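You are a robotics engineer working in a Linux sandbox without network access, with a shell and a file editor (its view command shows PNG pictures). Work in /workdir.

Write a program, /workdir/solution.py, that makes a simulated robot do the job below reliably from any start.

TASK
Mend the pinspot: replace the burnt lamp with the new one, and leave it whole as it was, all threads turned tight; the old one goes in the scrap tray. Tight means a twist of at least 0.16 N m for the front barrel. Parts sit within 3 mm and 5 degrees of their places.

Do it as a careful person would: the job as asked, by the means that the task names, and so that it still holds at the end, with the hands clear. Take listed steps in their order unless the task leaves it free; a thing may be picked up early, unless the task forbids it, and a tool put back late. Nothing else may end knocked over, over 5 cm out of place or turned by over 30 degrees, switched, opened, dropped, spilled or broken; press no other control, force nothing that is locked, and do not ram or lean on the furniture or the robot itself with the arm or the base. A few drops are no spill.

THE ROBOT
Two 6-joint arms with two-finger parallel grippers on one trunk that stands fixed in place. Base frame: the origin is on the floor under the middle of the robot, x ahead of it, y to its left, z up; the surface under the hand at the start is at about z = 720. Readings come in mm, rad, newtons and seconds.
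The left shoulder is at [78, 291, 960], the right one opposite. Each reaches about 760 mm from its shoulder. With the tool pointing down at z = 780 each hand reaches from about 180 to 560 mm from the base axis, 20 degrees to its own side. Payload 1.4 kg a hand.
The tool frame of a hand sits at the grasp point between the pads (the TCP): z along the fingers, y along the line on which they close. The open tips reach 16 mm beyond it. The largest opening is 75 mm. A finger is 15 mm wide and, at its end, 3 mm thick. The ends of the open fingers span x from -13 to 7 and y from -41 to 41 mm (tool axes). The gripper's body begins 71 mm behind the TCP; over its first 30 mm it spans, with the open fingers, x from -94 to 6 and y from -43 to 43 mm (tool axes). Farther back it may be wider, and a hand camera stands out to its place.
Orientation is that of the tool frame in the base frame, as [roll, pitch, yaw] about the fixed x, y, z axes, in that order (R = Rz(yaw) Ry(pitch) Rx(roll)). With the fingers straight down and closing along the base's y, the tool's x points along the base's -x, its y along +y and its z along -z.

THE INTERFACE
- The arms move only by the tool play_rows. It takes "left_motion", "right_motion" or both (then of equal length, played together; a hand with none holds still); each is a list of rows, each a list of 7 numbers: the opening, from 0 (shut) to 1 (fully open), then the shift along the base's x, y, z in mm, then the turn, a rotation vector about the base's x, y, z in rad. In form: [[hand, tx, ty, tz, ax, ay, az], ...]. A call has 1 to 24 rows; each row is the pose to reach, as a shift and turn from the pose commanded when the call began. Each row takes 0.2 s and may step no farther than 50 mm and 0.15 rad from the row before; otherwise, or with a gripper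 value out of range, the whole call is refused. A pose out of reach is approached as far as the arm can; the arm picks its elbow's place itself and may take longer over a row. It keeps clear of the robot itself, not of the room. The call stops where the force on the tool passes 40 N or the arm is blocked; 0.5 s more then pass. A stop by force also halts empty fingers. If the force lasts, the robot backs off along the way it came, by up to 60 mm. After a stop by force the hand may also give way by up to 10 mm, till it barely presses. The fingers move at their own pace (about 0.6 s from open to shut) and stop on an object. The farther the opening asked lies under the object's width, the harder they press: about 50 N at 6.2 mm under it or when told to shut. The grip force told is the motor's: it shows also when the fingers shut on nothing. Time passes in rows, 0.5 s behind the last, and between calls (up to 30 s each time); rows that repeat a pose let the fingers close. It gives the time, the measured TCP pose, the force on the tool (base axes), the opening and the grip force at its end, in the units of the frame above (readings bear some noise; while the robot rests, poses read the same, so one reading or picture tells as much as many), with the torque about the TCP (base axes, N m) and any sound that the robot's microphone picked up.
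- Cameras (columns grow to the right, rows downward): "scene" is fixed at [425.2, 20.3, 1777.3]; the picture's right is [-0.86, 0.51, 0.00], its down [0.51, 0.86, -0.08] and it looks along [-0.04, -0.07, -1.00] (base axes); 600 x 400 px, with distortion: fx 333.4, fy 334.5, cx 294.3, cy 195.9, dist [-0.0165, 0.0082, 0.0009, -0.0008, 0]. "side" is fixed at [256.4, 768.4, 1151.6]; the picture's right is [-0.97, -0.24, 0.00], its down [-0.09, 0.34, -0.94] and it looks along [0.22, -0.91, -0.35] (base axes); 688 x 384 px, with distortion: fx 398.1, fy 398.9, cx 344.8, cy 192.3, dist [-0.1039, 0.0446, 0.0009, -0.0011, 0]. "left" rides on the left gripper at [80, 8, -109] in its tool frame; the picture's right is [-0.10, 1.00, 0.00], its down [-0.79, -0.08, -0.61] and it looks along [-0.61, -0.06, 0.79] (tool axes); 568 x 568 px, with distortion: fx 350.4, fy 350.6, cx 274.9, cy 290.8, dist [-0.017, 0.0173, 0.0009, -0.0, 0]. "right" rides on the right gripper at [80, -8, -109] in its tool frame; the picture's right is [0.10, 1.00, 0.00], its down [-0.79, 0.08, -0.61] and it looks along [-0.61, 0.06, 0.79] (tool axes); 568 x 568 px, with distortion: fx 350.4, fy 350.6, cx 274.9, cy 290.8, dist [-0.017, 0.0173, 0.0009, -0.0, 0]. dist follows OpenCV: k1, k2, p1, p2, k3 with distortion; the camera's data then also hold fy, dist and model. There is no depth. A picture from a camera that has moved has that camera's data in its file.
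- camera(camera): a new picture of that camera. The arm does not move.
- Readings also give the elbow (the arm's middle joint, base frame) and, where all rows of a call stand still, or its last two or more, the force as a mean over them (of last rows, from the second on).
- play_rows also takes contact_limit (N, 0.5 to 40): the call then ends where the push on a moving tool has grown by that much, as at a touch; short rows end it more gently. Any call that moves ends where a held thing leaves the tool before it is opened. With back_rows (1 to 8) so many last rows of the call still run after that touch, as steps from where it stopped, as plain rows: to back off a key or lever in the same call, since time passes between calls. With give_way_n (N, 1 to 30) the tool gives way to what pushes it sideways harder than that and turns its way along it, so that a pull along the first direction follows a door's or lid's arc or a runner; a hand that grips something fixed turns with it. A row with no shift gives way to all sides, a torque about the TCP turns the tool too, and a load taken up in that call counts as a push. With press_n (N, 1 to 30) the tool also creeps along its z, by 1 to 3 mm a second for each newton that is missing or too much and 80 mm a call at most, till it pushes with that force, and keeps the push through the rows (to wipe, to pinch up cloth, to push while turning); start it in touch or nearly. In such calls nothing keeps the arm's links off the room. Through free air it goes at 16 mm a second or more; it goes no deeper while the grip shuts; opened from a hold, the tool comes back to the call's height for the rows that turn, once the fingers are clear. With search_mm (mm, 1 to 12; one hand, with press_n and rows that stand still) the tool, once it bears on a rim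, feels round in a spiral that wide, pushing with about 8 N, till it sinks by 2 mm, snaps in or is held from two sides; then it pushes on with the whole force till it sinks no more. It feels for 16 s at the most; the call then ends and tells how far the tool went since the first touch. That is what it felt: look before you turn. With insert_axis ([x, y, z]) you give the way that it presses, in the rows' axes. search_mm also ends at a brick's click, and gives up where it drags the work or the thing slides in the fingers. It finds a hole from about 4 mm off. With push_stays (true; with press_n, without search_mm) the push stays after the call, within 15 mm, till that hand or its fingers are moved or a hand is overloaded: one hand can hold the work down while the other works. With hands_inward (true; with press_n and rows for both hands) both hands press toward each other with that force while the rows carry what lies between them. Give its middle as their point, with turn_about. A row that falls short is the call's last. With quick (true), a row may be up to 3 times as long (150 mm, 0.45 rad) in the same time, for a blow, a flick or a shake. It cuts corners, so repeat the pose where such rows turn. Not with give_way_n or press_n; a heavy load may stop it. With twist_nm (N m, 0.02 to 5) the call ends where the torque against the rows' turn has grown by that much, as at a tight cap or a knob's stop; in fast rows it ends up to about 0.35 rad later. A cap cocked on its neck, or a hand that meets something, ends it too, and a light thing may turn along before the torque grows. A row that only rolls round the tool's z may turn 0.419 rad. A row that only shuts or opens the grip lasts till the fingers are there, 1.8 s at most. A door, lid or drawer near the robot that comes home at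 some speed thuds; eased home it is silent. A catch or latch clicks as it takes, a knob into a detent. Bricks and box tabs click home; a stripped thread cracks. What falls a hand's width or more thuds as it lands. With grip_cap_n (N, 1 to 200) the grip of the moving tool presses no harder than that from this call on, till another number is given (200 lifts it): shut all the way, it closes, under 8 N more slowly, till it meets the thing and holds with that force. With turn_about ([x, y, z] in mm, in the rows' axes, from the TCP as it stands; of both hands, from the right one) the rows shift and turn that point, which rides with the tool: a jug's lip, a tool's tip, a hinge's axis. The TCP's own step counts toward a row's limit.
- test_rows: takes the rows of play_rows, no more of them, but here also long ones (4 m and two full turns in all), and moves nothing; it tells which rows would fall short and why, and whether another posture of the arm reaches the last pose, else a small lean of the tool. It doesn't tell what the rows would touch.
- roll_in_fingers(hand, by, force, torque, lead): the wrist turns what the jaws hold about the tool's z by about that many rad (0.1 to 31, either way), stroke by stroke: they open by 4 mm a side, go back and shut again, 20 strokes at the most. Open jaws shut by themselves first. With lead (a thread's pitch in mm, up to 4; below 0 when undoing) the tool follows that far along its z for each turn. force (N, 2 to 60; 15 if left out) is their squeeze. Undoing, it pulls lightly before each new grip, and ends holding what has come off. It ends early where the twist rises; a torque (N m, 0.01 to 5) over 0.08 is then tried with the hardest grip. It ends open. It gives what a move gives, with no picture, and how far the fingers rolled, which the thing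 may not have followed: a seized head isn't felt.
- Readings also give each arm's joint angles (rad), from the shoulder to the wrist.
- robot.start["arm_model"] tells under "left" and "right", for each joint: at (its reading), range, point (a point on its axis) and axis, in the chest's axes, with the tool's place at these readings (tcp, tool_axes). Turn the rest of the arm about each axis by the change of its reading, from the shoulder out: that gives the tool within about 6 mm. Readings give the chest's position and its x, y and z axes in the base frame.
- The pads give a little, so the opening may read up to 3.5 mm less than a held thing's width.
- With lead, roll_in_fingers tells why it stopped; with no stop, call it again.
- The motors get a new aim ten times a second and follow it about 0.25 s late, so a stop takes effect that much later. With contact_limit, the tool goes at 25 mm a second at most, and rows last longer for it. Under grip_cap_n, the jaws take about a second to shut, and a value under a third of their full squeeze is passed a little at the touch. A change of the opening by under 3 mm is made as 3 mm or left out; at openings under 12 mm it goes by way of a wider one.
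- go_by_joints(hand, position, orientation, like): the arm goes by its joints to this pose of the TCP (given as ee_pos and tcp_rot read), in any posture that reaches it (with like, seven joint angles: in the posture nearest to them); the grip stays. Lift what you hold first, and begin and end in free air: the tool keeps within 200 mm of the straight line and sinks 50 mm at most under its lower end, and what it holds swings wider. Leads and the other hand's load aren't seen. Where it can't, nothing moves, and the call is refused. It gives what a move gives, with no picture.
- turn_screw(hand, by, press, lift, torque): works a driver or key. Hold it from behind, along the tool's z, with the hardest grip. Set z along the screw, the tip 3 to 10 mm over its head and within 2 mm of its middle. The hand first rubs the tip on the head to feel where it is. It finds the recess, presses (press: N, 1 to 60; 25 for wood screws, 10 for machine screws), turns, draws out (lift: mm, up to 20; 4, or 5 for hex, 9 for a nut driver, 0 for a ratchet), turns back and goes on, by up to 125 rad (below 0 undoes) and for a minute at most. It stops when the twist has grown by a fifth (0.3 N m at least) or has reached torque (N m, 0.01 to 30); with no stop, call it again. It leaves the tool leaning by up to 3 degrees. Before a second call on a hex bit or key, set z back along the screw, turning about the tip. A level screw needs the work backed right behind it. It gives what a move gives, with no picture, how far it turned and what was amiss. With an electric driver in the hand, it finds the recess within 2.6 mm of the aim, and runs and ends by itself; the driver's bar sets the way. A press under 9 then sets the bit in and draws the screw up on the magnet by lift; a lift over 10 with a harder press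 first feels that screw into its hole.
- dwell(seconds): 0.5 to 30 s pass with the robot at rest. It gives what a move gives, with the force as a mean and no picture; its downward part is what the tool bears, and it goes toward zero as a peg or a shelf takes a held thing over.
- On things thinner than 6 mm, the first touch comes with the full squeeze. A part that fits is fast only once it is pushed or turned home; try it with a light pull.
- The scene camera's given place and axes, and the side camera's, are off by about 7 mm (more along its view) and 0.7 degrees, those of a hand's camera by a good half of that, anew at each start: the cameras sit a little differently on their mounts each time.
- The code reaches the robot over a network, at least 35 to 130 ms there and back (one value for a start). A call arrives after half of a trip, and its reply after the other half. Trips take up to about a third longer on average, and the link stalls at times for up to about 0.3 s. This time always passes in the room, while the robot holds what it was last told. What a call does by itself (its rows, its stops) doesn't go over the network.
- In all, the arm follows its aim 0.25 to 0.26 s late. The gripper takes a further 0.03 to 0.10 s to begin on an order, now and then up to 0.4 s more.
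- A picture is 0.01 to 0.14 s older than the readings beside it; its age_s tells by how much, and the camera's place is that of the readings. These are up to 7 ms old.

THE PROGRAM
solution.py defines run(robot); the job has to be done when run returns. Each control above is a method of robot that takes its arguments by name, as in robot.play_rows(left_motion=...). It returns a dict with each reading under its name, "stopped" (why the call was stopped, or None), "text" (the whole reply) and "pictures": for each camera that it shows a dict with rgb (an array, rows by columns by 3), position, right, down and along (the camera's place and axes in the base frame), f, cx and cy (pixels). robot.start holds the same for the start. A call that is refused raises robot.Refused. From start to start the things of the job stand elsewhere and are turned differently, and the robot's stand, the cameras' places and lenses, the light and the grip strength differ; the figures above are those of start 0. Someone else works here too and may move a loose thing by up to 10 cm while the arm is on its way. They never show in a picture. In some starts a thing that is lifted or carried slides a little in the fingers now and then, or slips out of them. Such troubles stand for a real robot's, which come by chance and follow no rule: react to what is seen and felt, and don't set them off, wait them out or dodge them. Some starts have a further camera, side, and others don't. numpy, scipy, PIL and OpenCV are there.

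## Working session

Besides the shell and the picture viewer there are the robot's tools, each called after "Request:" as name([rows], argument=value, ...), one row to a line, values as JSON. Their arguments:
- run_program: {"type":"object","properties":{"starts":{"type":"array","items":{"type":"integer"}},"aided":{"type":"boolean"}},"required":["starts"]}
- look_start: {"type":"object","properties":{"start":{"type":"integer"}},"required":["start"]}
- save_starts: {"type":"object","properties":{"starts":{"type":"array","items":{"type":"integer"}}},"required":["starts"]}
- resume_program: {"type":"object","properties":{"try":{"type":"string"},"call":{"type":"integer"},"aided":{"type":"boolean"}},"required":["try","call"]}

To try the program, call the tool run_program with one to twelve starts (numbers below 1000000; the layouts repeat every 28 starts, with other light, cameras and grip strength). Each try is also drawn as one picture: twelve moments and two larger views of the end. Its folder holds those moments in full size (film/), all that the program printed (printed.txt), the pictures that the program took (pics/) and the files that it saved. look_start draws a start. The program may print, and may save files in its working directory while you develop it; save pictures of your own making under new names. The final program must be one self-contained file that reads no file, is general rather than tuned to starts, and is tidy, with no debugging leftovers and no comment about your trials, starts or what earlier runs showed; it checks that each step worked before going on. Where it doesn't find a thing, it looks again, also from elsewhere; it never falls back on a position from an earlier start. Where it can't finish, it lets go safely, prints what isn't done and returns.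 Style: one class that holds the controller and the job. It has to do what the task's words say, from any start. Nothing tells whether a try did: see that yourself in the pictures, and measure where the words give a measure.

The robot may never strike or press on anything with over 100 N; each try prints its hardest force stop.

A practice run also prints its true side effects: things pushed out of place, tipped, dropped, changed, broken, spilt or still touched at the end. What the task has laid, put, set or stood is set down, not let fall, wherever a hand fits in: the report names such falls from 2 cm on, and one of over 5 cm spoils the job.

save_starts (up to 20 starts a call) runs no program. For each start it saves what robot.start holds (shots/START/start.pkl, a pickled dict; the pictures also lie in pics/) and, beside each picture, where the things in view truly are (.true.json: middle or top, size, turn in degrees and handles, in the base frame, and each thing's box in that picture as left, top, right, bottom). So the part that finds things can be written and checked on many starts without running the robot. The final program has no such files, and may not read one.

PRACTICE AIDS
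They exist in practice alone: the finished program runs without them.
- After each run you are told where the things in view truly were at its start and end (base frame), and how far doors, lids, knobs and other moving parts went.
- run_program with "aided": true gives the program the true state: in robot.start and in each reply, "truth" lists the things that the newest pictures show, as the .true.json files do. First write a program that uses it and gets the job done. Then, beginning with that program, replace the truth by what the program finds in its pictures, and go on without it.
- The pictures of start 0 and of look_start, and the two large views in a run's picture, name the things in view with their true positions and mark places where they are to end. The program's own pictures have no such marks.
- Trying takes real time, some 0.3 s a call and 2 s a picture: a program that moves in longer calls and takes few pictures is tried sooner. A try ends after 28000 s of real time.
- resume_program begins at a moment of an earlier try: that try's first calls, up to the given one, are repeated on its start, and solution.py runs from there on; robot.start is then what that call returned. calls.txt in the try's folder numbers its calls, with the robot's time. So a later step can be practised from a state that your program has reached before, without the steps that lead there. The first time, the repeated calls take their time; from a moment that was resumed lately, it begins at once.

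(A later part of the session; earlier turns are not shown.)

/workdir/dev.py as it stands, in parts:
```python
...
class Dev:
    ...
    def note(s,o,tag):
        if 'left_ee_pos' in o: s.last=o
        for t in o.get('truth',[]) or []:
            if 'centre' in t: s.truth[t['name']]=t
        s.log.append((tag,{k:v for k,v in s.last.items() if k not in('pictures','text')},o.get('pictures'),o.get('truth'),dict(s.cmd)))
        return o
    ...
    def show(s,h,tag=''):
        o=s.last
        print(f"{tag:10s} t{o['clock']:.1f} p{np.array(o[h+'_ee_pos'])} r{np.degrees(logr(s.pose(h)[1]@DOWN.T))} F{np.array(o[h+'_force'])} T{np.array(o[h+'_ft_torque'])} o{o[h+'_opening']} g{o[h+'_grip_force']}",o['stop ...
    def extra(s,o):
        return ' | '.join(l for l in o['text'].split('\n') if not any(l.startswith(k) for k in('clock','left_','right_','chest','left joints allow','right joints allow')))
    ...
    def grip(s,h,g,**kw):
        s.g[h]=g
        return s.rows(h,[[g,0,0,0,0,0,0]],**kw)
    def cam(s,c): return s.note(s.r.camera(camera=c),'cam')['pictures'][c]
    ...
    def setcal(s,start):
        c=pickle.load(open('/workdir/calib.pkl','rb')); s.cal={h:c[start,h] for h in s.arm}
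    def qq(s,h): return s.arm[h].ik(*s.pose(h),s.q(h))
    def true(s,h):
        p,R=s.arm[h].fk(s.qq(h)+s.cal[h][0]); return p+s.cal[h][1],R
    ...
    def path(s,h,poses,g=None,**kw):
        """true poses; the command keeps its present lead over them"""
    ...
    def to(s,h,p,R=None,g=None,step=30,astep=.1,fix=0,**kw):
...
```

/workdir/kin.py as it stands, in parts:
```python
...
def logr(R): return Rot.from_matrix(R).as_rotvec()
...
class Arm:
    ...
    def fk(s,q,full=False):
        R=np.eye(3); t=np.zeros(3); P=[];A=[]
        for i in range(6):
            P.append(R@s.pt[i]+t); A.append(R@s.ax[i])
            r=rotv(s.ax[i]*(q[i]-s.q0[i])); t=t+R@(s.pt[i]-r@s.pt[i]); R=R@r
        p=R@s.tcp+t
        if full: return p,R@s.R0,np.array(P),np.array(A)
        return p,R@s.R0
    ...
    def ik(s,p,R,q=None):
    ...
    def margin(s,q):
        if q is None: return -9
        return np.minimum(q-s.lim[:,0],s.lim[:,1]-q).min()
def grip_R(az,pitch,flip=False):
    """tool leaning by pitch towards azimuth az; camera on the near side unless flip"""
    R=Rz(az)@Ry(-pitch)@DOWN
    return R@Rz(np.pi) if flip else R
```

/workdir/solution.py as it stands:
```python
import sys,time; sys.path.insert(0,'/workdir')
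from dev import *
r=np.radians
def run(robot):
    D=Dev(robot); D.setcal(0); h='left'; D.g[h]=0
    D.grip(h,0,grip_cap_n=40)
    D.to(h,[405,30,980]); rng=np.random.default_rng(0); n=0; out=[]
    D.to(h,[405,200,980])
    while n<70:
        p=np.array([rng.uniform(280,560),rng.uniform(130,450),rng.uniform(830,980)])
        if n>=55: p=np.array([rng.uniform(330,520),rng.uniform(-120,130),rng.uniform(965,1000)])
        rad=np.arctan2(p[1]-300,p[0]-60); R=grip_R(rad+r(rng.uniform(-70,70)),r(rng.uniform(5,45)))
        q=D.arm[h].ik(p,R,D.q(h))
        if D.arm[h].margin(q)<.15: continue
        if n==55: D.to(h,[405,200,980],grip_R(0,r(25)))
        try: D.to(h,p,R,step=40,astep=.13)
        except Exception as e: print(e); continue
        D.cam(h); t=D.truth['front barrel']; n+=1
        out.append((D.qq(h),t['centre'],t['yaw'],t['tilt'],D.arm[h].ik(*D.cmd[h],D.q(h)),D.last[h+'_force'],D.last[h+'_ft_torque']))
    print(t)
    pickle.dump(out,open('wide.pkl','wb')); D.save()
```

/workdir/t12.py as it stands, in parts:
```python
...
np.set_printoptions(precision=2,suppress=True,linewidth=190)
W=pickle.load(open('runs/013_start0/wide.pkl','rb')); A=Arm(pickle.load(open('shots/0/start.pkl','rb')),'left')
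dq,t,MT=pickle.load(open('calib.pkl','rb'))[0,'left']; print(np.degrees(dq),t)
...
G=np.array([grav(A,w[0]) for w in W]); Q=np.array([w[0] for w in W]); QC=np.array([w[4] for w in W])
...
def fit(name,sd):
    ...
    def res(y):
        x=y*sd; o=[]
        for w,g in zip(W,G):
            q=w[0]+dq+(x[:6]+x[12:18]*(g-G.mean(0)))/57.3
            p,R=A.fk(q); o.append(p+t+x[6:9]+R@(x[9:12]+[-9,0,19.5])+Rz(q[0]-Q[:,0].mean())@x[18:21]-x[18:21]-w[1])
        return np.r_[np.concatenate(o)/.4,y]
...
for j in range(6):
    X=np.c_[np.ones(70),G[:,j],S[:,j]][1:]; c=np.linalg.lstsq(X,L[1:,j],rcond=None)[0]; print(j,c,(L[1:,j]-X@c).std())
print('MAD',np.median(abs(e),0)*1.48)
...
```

View /workdir/v/a.png

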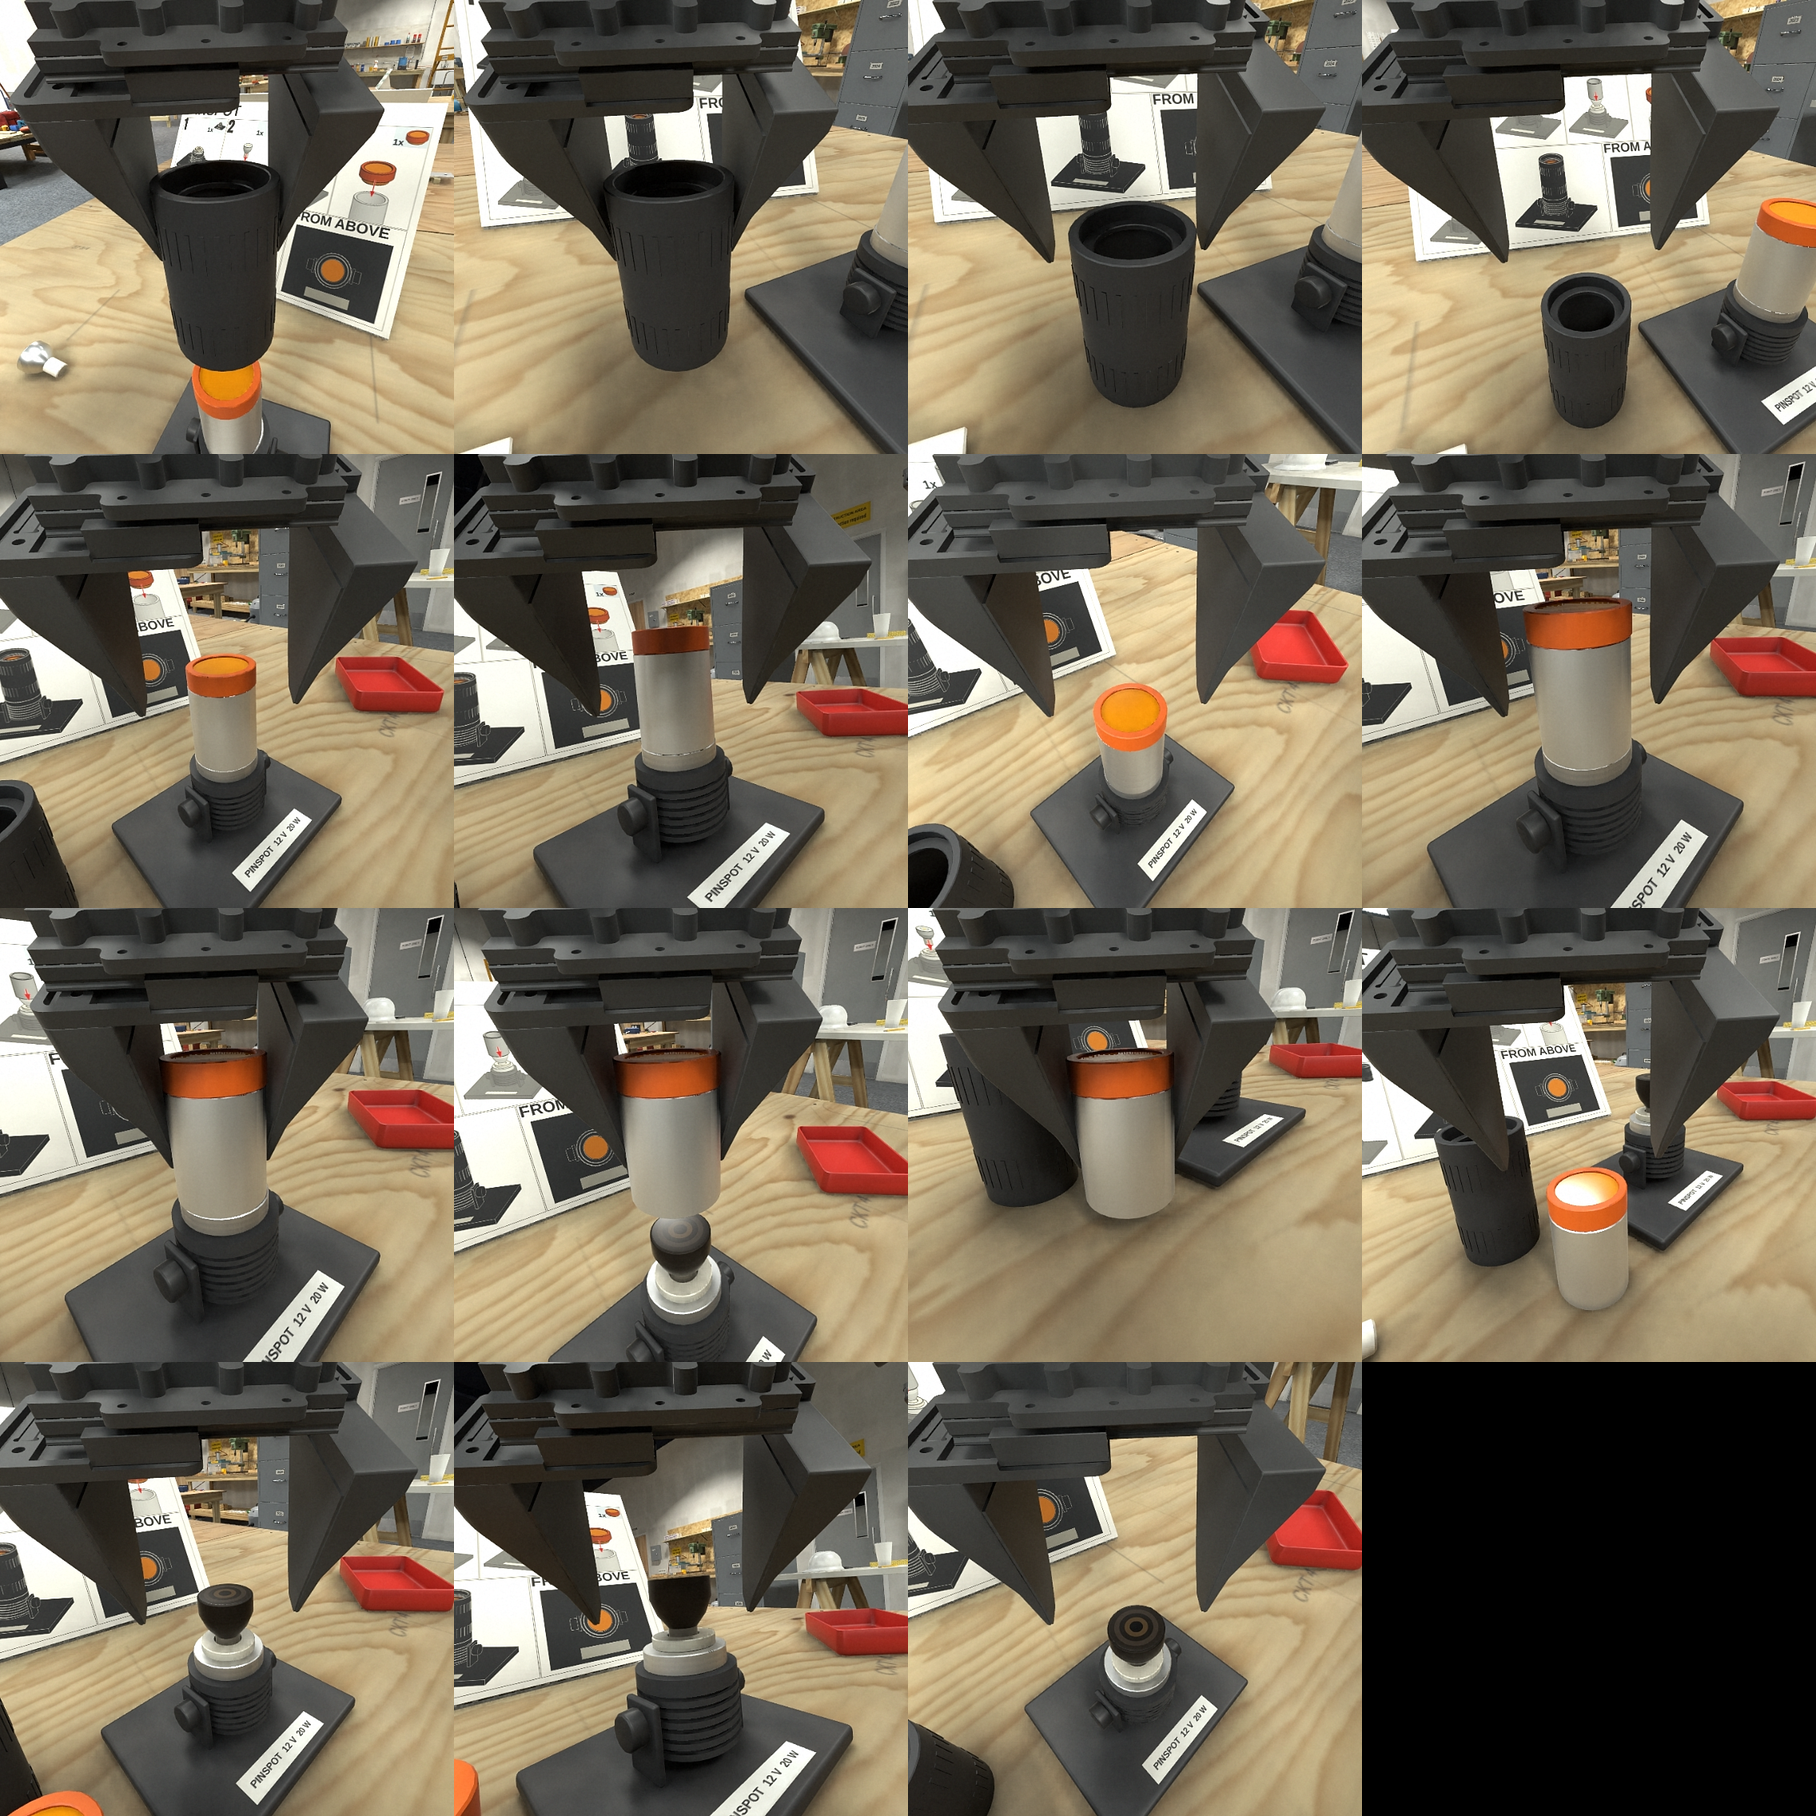

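```bash
cd /workdir && cat > t13.py <<'E'
exec(open('t12.py').read().split('for w in W[::4]')[0])
rows=[]
for i,w in enumerate(W):
    p,R=A.fk(w[0]+dq); e=R.T@(w[1]-p-t)-[7.5,-.8,17]
    rows.append((G[i,3],i,e,G[i,4],np.degrees(np.arccos(-R[2,2])),w[0]))
for g,i,e,g4,lean,q in sorted(rows,key=lambda r:r[0])[:26]: print(i,f'g3 {g:.2f} g4 {g4:.2f} lean {lean:.0f}',e,q)
E
python t13.py
```

```text
[-0.7   0.18  0.31 -4.84 -1.78 -1.76] [-20.34   1.27   3.07]
G [ 0.    7.91  5.08  0.43 -0.01 -0.  ] [0.   2.01 0.29 0.19 0.15 0.  ]
53 g3 0.16 g4 0.00 lean 6 [-1.29 -2.31 -0.81] [ 0.02  0.5   1.73  0.9   1.57 -0.18]
31 g3 0.17 g4 -0.06 lean 9 [ 3.4  -4.21 -2.03] [-0.31  0.8   1.2   1.11  1.71  0.91]
23 g3 0.18 g4 -0.06 lean 9 [ 2.99 -4.35 -2.42] [-0.33  0.6   1.59  0.92  1.71  0.85]
11 g3 0.18 g4 0.03 lean 9 [ 8.52 -7.17  8.36] [ 0.16  0.08  1.84  1.18  1.51 -0.57]
46 g3 0.20 g4 -0.06 lean 10 [ 1.93 -2.65 -1.6 ] [0.05 0.69 1.16 1.23 1.71 0.72]
27 g3 0.22 g4 -0.16 lean 21 [ 3.57 -3.11 -2.09] [-0.18  0.29  1.69  1.09  1.94  1.2 ]
20 g3 0.22 g4 -0.12 lean 17 [5.62 2.03 2.47] [0.29 0.4  1.45 1.22 1.85 1.06]
22 g3 0.22 g4 0.25 lean 36 [-1.3   0.79 -0.03] [ 0.25  0.57  1.27  1.22  0.99 -1.24]
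0 g3 0.22 g4 0.25 lean 37 [-1.39  3.14 -1.37] [ 0.07  0.59  1.66  0.81  0.97 -1.24]
42 g3 0.22 g4 -0.05 lean 10 [-1.03 -1.08  0.36] [0.15 0.22 2.14 0.72 1.68 0.55]
10 g3 0.23 g4 0.13 lean 20 [-0.91 -0.17 -1.26] [ 0.18  0.81  0.72  1.53  1.29 -1.05]
2 g3 0.23 g4 0.23 lean 34 [-10.63   7.3  -12.2 ] [ 0.25  0.89  0.65  1.52  1.03 -1.17]
13 g3 0.24 g4 0.01 lean 10 [-7.44 -0.16 -7.05] [ 0.27  0.73  0.84  1.48  1.54 -0.28]
7 g3 0.24 g4 -0.14 lean 19 [ 2.91 -0.93 -1.58] [0.1  0.13 1.73 1.2  1.9  1.11]
15 g3 0.24 g4 -0.18 lean 24 [ 2.05 -0.39 -0.89] [0.02 0.24 1.56 1.25 1.99 1.19]
32 g3 0.24 g4 -0.27 lean 36 [ 2.23 -1.77 -0.49] [0.3  0.21 1.94 0.9  2.22 1.33]
39 g3 0.25 g4 -0.22 lean 29 [2.49 0.53 0.71] [0.51 0.52 1.32 1.21 2.08 1.24]
14 g3 0.25 g4 -0.19 lean 26 [ 2.92 -2.41 -2.08] [-0.2   0.54  1.45  1.05  2.02  1.2 ]
56 g3 0.26 g4 0.13 lean 22 [ 1.04 -0.11  0.62] [ 0.55  0.48  1.19  1.37  1.27 -0.99]
25 g3 0.26 g4 0.09 lean 17 [-4.38 -0.17  0.12] [-0.36  0.22  2.02  0.8   1.36 -0.85]
21 g3 0.27 g4 0.23 lean 35 [-2.28  0.08  0.1 ] [-0.06  0.32  1.51  1.19  1.02 -1.17]
28 g3 0.32 g4 0.12 lean 22 [-1.71 -0.04 -0.23] [-0.09  0.35  1.49  1.14  1.29 -0.83]
38 g3 0.33 g4 0.29 lean 45 [-2.8   1.54  1.48] [-0.26 -0.05  2.25  0.77  0.86 -1.14]
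49 g3 0.34 g4 0.25 lean 39 [-2.14  1.41 -1.06] [-0.25  0.34  1.52  1.1   0.96 -1.09]
33 g3 0.34 g4 -0.18 lean 26 [ 2.91 -2.16 -0.58] [0.35 0.1  1.81 1.05 1.99 1.  ]
57 g3 0.35 g4 -0.23 lean 33 [3.52 0.6  1.49] [0.76 0.58 1.14 1.23 2.12 1.1 ]
```

```bash
cd /workdir && python - <<'E'
s=open('solution.py').read()
s=s.replace("while n<70","while n<21").replace("D.cam(h); t=D.truth['front barrel']; n+=1","""n+=1
        for k in range(3 if n-1 in(2,11,13,19,20) else 0):
            D.cam(h); t=D.truth['front barrel']; p,R=D.true(h); print(n-1,D.last['clock'],p,R.T@(t['centre']-p)-[7.5,-.8,17],t['centre'],t['tilt'],t['yaw']); D.note(robot.dwell(seconds=.5),'dw')
        t=D.truth['front barrel']""")
open('solution.py','w').write(s)
E
```

```text
(no output)
```

Request:
resume_program(try="runs/008_start0", call=68, aided=true)

```text
start 0: the program ran to its end; ended at 196 s after 54 calls; force stops 0; side effects: ps barrel is still touched; picture: runs/014_start0/film.png
truly, at the start (base frame, mm): amber filter lens middle [405.0, 30.0, 848.0], turned -90.0 degrees; new lamp middle [422.0, 278.0, 734.0], turned -62.0 degrees; front barrel middle [405.0, 30.0, 826.0], turned -90.0 degrees; scrap tray top [408.0, -300.0, 724.0], turned -52.0 degrees; pinspot body middle [405.0, 30.0, 758.0], turned -90.0 degrees; lamp block middle [326.0, 314.0, 729.0], turned -77.0 degrees; scrap tray middle [408.0, -300.0, 736.0], turned -52.0 degrees
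truly, at the end (base frame, mm): lens tube middle [404.0, 31.0, 817.0], turned -90.0 degrees; amber filter lens middle [403.0, 31.0, 848.0], turned -90.0 degrees; new lamp middle [422.0, 278.0, 734.0], turned -62.0 degrees; front barrel middle [408.0, 197.0, 926.0], turned -30.0 degrees; scrap tray top [408.0, -300.0, 724.0], turned -52.0 degrees; lamp block middle [326.0, 314.0, 729.0], turned -77.0 degrees; pinspot body middle [405.0, 30.0, 758.0], turned -90.0 degrees; scrap tray middle [408.0, -300.0, 736.0], turned -52.0 degrees; pinspot leaflet middle [725.0, 77.0, 853.0], turned -102.0 degrees
2 140.5 [504.46 133.19 959.28] [-11.19   8.03 -12.19] [512.0, 128.0, 957.0] 10 -160.0
2 141.6 [506.76 132.4  959.94] [ 1.89 -2.37  0.87] [503.0, 130.0, 940.0] 9 -160.0
2 142.7 [506.66 132.4  959.84] [ 1.83 -2.27  0.79] [503.0, 130.0, 940.0] 9 -160.0
11 162.1 [322.84 267.42 950.26] [11.54 -9.02  9.87] [305.0, 270.0, 921.0] 18 -118.0
11 163.3 [317.97 268.4  946.34] [-1.83 -0.99 -0.23] [314.0, 269.0, 929.0] 17 -118.0
11 164.4 [318.17 268.4  946.44] [-2.4  -0.45 -0.06] [315.0, 269.0, 929.0] 16 -118.0
13 168.7 [464.11 192.64 973.27] [-7.39  0.03 -6.59] [465.0, 191.0, 963.0] 13 -108.0
13 169.8 [465.54 192.26 975.45] [ 1.04 -2.79  0.24] [459.0, 192.0, 957.0] 15 -108.0
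13 170.9 [465.64 192.15 975.45] [ 1.18 -2.76  0.22] [459.0, 192.0, 957.0] 15 -108.0
19 187.8 [546.42 172.39 979.74] [ 1.32  0.58 -1.31] [549.0, 174.0, 962.0] 14 -35.0
19 189.0 [547.53 172.73 981.23] [ 3.75  1.16 -0.07] [549.0, 174.0, 961.0] 14 -35.0
19 190.1 [547.53 172.72 980.99] [ 3.59  1.12 -0.26] [549.0, 174.0, 961.0] 14 -35.0
20 192.6 [412.57 200.92 947.08] [4.22 1.09 1.53] [408.0, 197.0, 926.0] 9 -30.0
20 193.7 [410.44 201.79 944.28] [ 2.49 -1.2  -0.9 ] [408.0, 197.0, 926.0] 9 -30.0
20 194.8 [410.54 201.79 944.48] [ 2.62 -1.12 -0.73] [408.0, 197.0, 926.0] 9 -30.0
{'name': 'front barrel', 'centre': [408.0, 197.0, 926.0], 'size': [56.0, 56.0, 92.0], 'yaw': -30.0, 'tilt': 9, 'foot_top_z': [875.0, 977.0]}
```

```bash
cd /workdir && cat > solution.py <<'E'
import sys,time; sys.path.insert(0,'/workdir')
from dev import *
r=np.radians
def run(robot):
    D=Dev(robot); D.setcal(0); h='left'; D.g[h]=0; A=D.arm[h]
    D.grip(h,0,grip_cap_n=40)
    D.to(h,[405,30,980]); rng=np.random.default_rng(0); n=0; out=[]
    D.to(h,[405,200,980])
    def jmove(q1,nmin=4,hold=3):
        q0=A.ik(*D.cmd[h],D.q(h)); p0,R0=A.fk(q0); p1,R1=A.fk(q1)
        n=int(max(nmin,np.ceil(1.6*max(np.abs(q1-q0).max()/.11,np.linalg.norm(p1-p0)/35,np.linalg.norm(logr(R1@R0.T))/.11))))
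        P=[A.fk(q0+(q1-q0)*(.5-.5*np.cos(np.pi*min(1,(i+1)/n)))) for i in range(n+hold)]
        for i in range(0,len(P),24):
            p0,R0=D.cmd[h]; o=D.rows(h,[[0,*(p-p0),*logr(R@R0.T)] for p,R in P[i:i+24]])
            if o['stopped'] or D.extra(o): D.show(h)
    while n<60:
        p=np.array([rng.uniform(280,560),rng.uniform(150,450),rng.uniform(850,960)])
        if n>=48: p=np.array([rng.uniform(330,520),rng.uniform(-120,130),rng.uniform(975,1000)])
        rad=np.arctan2(p[1]-300,p[0]-60); R=grip_R(rad+r(rng.uniform(-70,70)),r(rng.uniform(5,45)))
        q=A.ik(p,R,D.q(h))
        if A.margin(q)<.15: continue
        if n==48: jmove(A.ik(np.array([405,200,990.]),grip_R(0,r(25)),D.q(h)))
        jmove(q); n+=1
        D.cam(h); t=D.truth['front barrel']
        out.append((D.qq(h),t['centre'],t['yaw'],t['tilt'],A.ik(*D.cmd[h],D.q(h)),D.last[h+'_force'],D.last[h+'_ft_torque']))
    pickle.dump(out,open('wide.pkl','wb'))
    q=A.ik(np.array([450,150,900.]),grip_R(0,r(25)),D.q(h)); jmove(A.ik(np.array([405,200,990.]),grip_R(0,r(25)),D.q(h))); jmove(q)
    s=np.r_[0:40:4,40:-40:-4,-40:1:4]/1000; sc=np.array([.6,1,1,1.5,1.5,1.5]); q0=D.qq(h)
    for k in s:
        jmove(q+k*sc,nmin=2,hold=2); print(np.round(k*sc*1000).astype(int),np.round((q+k*sc-D.qq(h))*1000,1),D.last[h+'_force'])
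E
```

```text
(no output)
```

Request:
resume_program(try="runs/008_start0", call=68, aided=true)

```text
start 0: the program ran to its end; ended at 478 s after 183 calls; force stops 0; side effects: ps barrel is still touched; picture: runs/015_start0/film.png
truly, at the start (base frame, mm): amber filter lens middle [405.0, 30.0, 848.0], turned -90.0 degrees; new lamp middle [422.0, 278.0, 734.0], turned -62.0 degrees; front barrel middle [405.0, 30.0, 826.0], turned -90.0 degrees; scrap tray top [408.0, -300.0, 724.0], turned -52.0 degrees; pinspot body middle [405.0, 30.0, 758.0], turned -90.0 degrees; lamp block middle [326.0, 314.0, 729.0], turned -77.0 degrees; scrap tray middle [408.0, -300.0, 736.0], turned -52.0 degrees
truly, at the end (base frame, mm): lens tube middle [404.0, 31.0, 817.0], turned -90.0 degrees; amber filter lens middle [403.0, 31.0, 848.0], turned -90.0 degrees; new lamp middle [422.0, 278.0, 734.0], turned -62.0 degrees; front barrel middle [444.0, 144.0, 891.0], turned -76.0 degrees; scrap tray top [408.0, -300.0, 724.0], turned -52.0 degrees; pinspot body middle [405.0, 30.0, 758.0], turned -90.0 degrees; scrap tray middle [408.0, -300.0, 736.0], turned -52.0 degrees; lamp block middle [326.0, 314.0, 729.0], turned -77.0 degrees; pinspot leaflet middle [725.0, 77.0, 853.0], turned -102.0 degrees
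36 54 54 54] [ 2.2 23.1 -5.3 -8.3 15.1  2.4] [-1.0, 1.1, -0.4]
[24 40 40 60 60 60] [  1.7  22.3  -2.6 -11.1  16.3  -0.4] [-0.4, 0.9, -1.3]
[22 36 36 54 54 54] [  0.3  14.8  -2.8 -21.6  11.   -6.8] [-0.9, 0.3, -1.6]
[19 32 32 48 48 48] [ -0.9  15.1  -7.2 -16.4   9.8  -3.8] [-0.1, -0.4, -1.5]
[17 28 28 42 42 42] [ -2.1  13.6 -13.2 -12.3   5.5  -9. ] [-0.5, 0.5, -2.3]
[14 24 24 36 36 36] [ -3.1  11.7 -13.8  -8.3   3.7  -7.7] [-0.6, -0.7, -2.3]
[12 20 20 30 30 30] [ -1.    9.8  -5.  -18.9  10.7  -6.8] [-0.6, 1.1, -1.4]
[10 16 16 24 24 24] [ -0.8   6.6  -5.3 -19.8   8.8  -5.1] [-0.4, -0.6, -2.3]
[ 7 12 12 18 18 18] [  0.8  12.2 -10.1 -12.5  10.4  -2.2] [1.2, -0.2, -1.4]
[ 5  8  8 12 12 12] [ -2.    8.9  -7.  -18.7   4.5  -7.4] [-1.0, 0.4, -1.8]
[2 4 4 6 6 6] [ -3.3   9.6  -2.5 -19.4   3.6  -9.4] [0.7, -0.8, -1.8]
[0 0 0 0 0 0] [ -0.7   6.4  -5.2 -20.7   3.8  -7. ] [0.7, -0.9, -2.4]
[-2 -4 -4 -6 -6 -6] [ -3.5   5.3  -5.2 -18.7   2.5  -7.4] [-0.6, 0.3, -1.9]
[ -5  -8  -8 -12 -12 -12] [ -2.8   7.7 -10.2 -17.9   3.4  -7.6] [-0.4, -0.9, -2.0]
[ -7 -12 -12 -18 -18 -18] [ -1.5   6.7  -2.2 -24.7   6.7  -8. ] [-0.7, -0.3, -1.6]
[-10 -16 -16 -24 -24 -24] [ -2.1   4.2  -1.7 -20.8   6.4  -7.9] [-0.7, 0.2, -1.9]
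[-12 -20 -20 -30 -30 -30] [  0.4   4.3  -2.  -23.2   9.2  -6. ] [-0.3, -0.7, -1.6]
[-14 -24 -24 -36 -36 -36] [  0.8   3.6  -1.8 -25.2   9.4  -5. ] [-0.6, 0.1, -2.8]
[-17 -28 -28 -42 -42 -42] [ -2.3   3.   -1.4 -27.5   3.3  -4.4] [1.1, -0.7, -1.7]
[-19 -32 -32 -48 -48 -48] [ -3.5   5.5   1.4 -28.8   5.7 -11.7] [1.0, -1.5, -1.0]
[-22 -36 -36 -54 -54 -54] [ -1.9   3.   -0.2 -31.7   6.3 -10.5] [-2.0, 0.9, -2.5]
[-24 -40 -40 -60 -60 -60] [ -1.7   3.8  -5.2 -21.5   8.7  -7.4] [1.8, -1.4, -1.2]
[-22 -36 -36 -54 -54 -54] [ -0.8   9.3  -1.  -20.2  10.2  -7.5] [0.8, -0.4, -2.0]
[-19 -32 -32 -48 -48 -48] [  4.   13.1  -0.9 -18.7  16.   -2.7] [0.8, -1.2, -1.6]
[-17 -28 -28 -42 -42 -42] [  3.1  16.5  -2.7 -19.9  18.4  -1.9] [-0.7, 0.0, -2.0]
[-14 -24 -24 -36 -36 -36] [  2.   20.5  -4.  -16.7  11.7  -1.9] [0.9, 0.0, -0.5]
[-12 -20 -20 -30 -30 -30] [  3.   13.5   1.3 -23.8  16.3  -0.9] [-1.2, 0.0, -1.5]
[-10 -16 -16 -24 -24 -24] [  3.6  19.2  -3.6 -15.9  15.5   1.8] [1.0, 0.4, -1.4]
[ -7 -12 -12 -18 -18 -18] [  1.5  16.9  -3.9 -15.8  13.1  -5.3] [-0.7, 1.0, -1.2]
[ -5  -8  -8 -12 -12 -12] [ 0.9 19.4 -8.7 -8.3 12.4 -3.4] [0.1, 0.1, -0.3]
[-2 -4 -4 -6 -6 -6] [  1.3  17.9  -1.4 -18.   13.5  -4. ] [0.9, -0.8, -1.2]
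[0 0 0 0 0 0] [  1.   14.9   0.9 -18.9  12.7  -6.5] [0.9, -0.3, -0.6]
```

```bash
cd /workdir && sed -e 's/013_start0/015_start0/; s/:210\]/:3*len(W)]/; s/np.ones(70)/np.ones(len(W))/; s/\[-9,0,19.5\]/[7.5,0,17]/' -i t12.py && python t12.py | grep -v '^\[[0-9 -]' | head -16
```

```text
G [ 0.    7.48  5.16  0.48  0.01 -0.  ] [0.   1.94 0.23 0.17 0.15 0.  ]
hand only 404 [1.48 1.31 1.54] [ 0.    0.    0.    0.    0.    0.    0.    0.    0.    0.19 -1.85 -0.39  0.    0.    0.    0.    0.    0.    0.    0.    0.  ]
dq t 205 [0.54 0.86 1.38] [ 0.02  0.01 -0.67  1.18 -1.01  0.04  3.02  0.98 -1.83  0.86 -0.26 -0.14  0.    0.    0.    0.    0.    0.    0.    0.    0.  ]
dq t rot 195 [0.54 0.75 1.37] [-0.15  0.02 -0.67  1.16 -0.79  0.05  2.71 -0.46 -1.75  0.89 -0.35 -0.18 -0.    0.    0.    0.    0.   -0.    0.34  2.15  0.  ]
dq t grav 195 [0.55 0.86 1.29] [ 0.04 -0.31 -0.28  0.72 -0.92  0.05  2.99  0.81 -2.22  1.27 -0.31 -0.26  0.    0.03  0.24 -0.32 -0.7  -0.    0.    0.    0.  ]
[[ 0.41 -0.97  0.78  0.54  0.22 -0.14  1.28 -0.37 -0.79 -0.73 -0.76  0.13  0.2   0.21 -0.05  0.43 -0.04  0.34  0.47 -0.06]
 [ 0.17 -0.1  -1.32  0.14 -1.68 -0.54 -1.25  0.31 -0.47  0.6   0.15  0.23 -1.96  0.05 -0.8   0.23  0.38  1.42 -0.62 -0.03]
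 [-0.49 -0.75 -0.49 -0.91  1.   -0.43 -0.21 -0.87 -0.09 -0.91  0.37 -0.03 -0.55  1.01  0.53 -0.15  0.58  1.14  1.37  2.64]]
0 [0.27 0.   1.38] 3.6946500604729398
1 [23.5  -2.53  3.77] 14.320331916912211
2 [-39.61   9.68  -2.29] 21.11357747154381
3 [-20.63 -16.66   1.46] 18.50740383195743
4 [ 9.23 14.18  5.22] 6.190156244181902
5 [      -6.84 -1394328.          2.86] 3.514977531809136
MAD [0.36 0.81 0.82]
59 [0.14 0.33 4.6 ] [ 394.77  -69.47 1003.54] [0.85 0.55 1.11 0.94 1.77 0.33] [1.3, 0.7, -0.8] [396.0, -72.0, 980.0]
```

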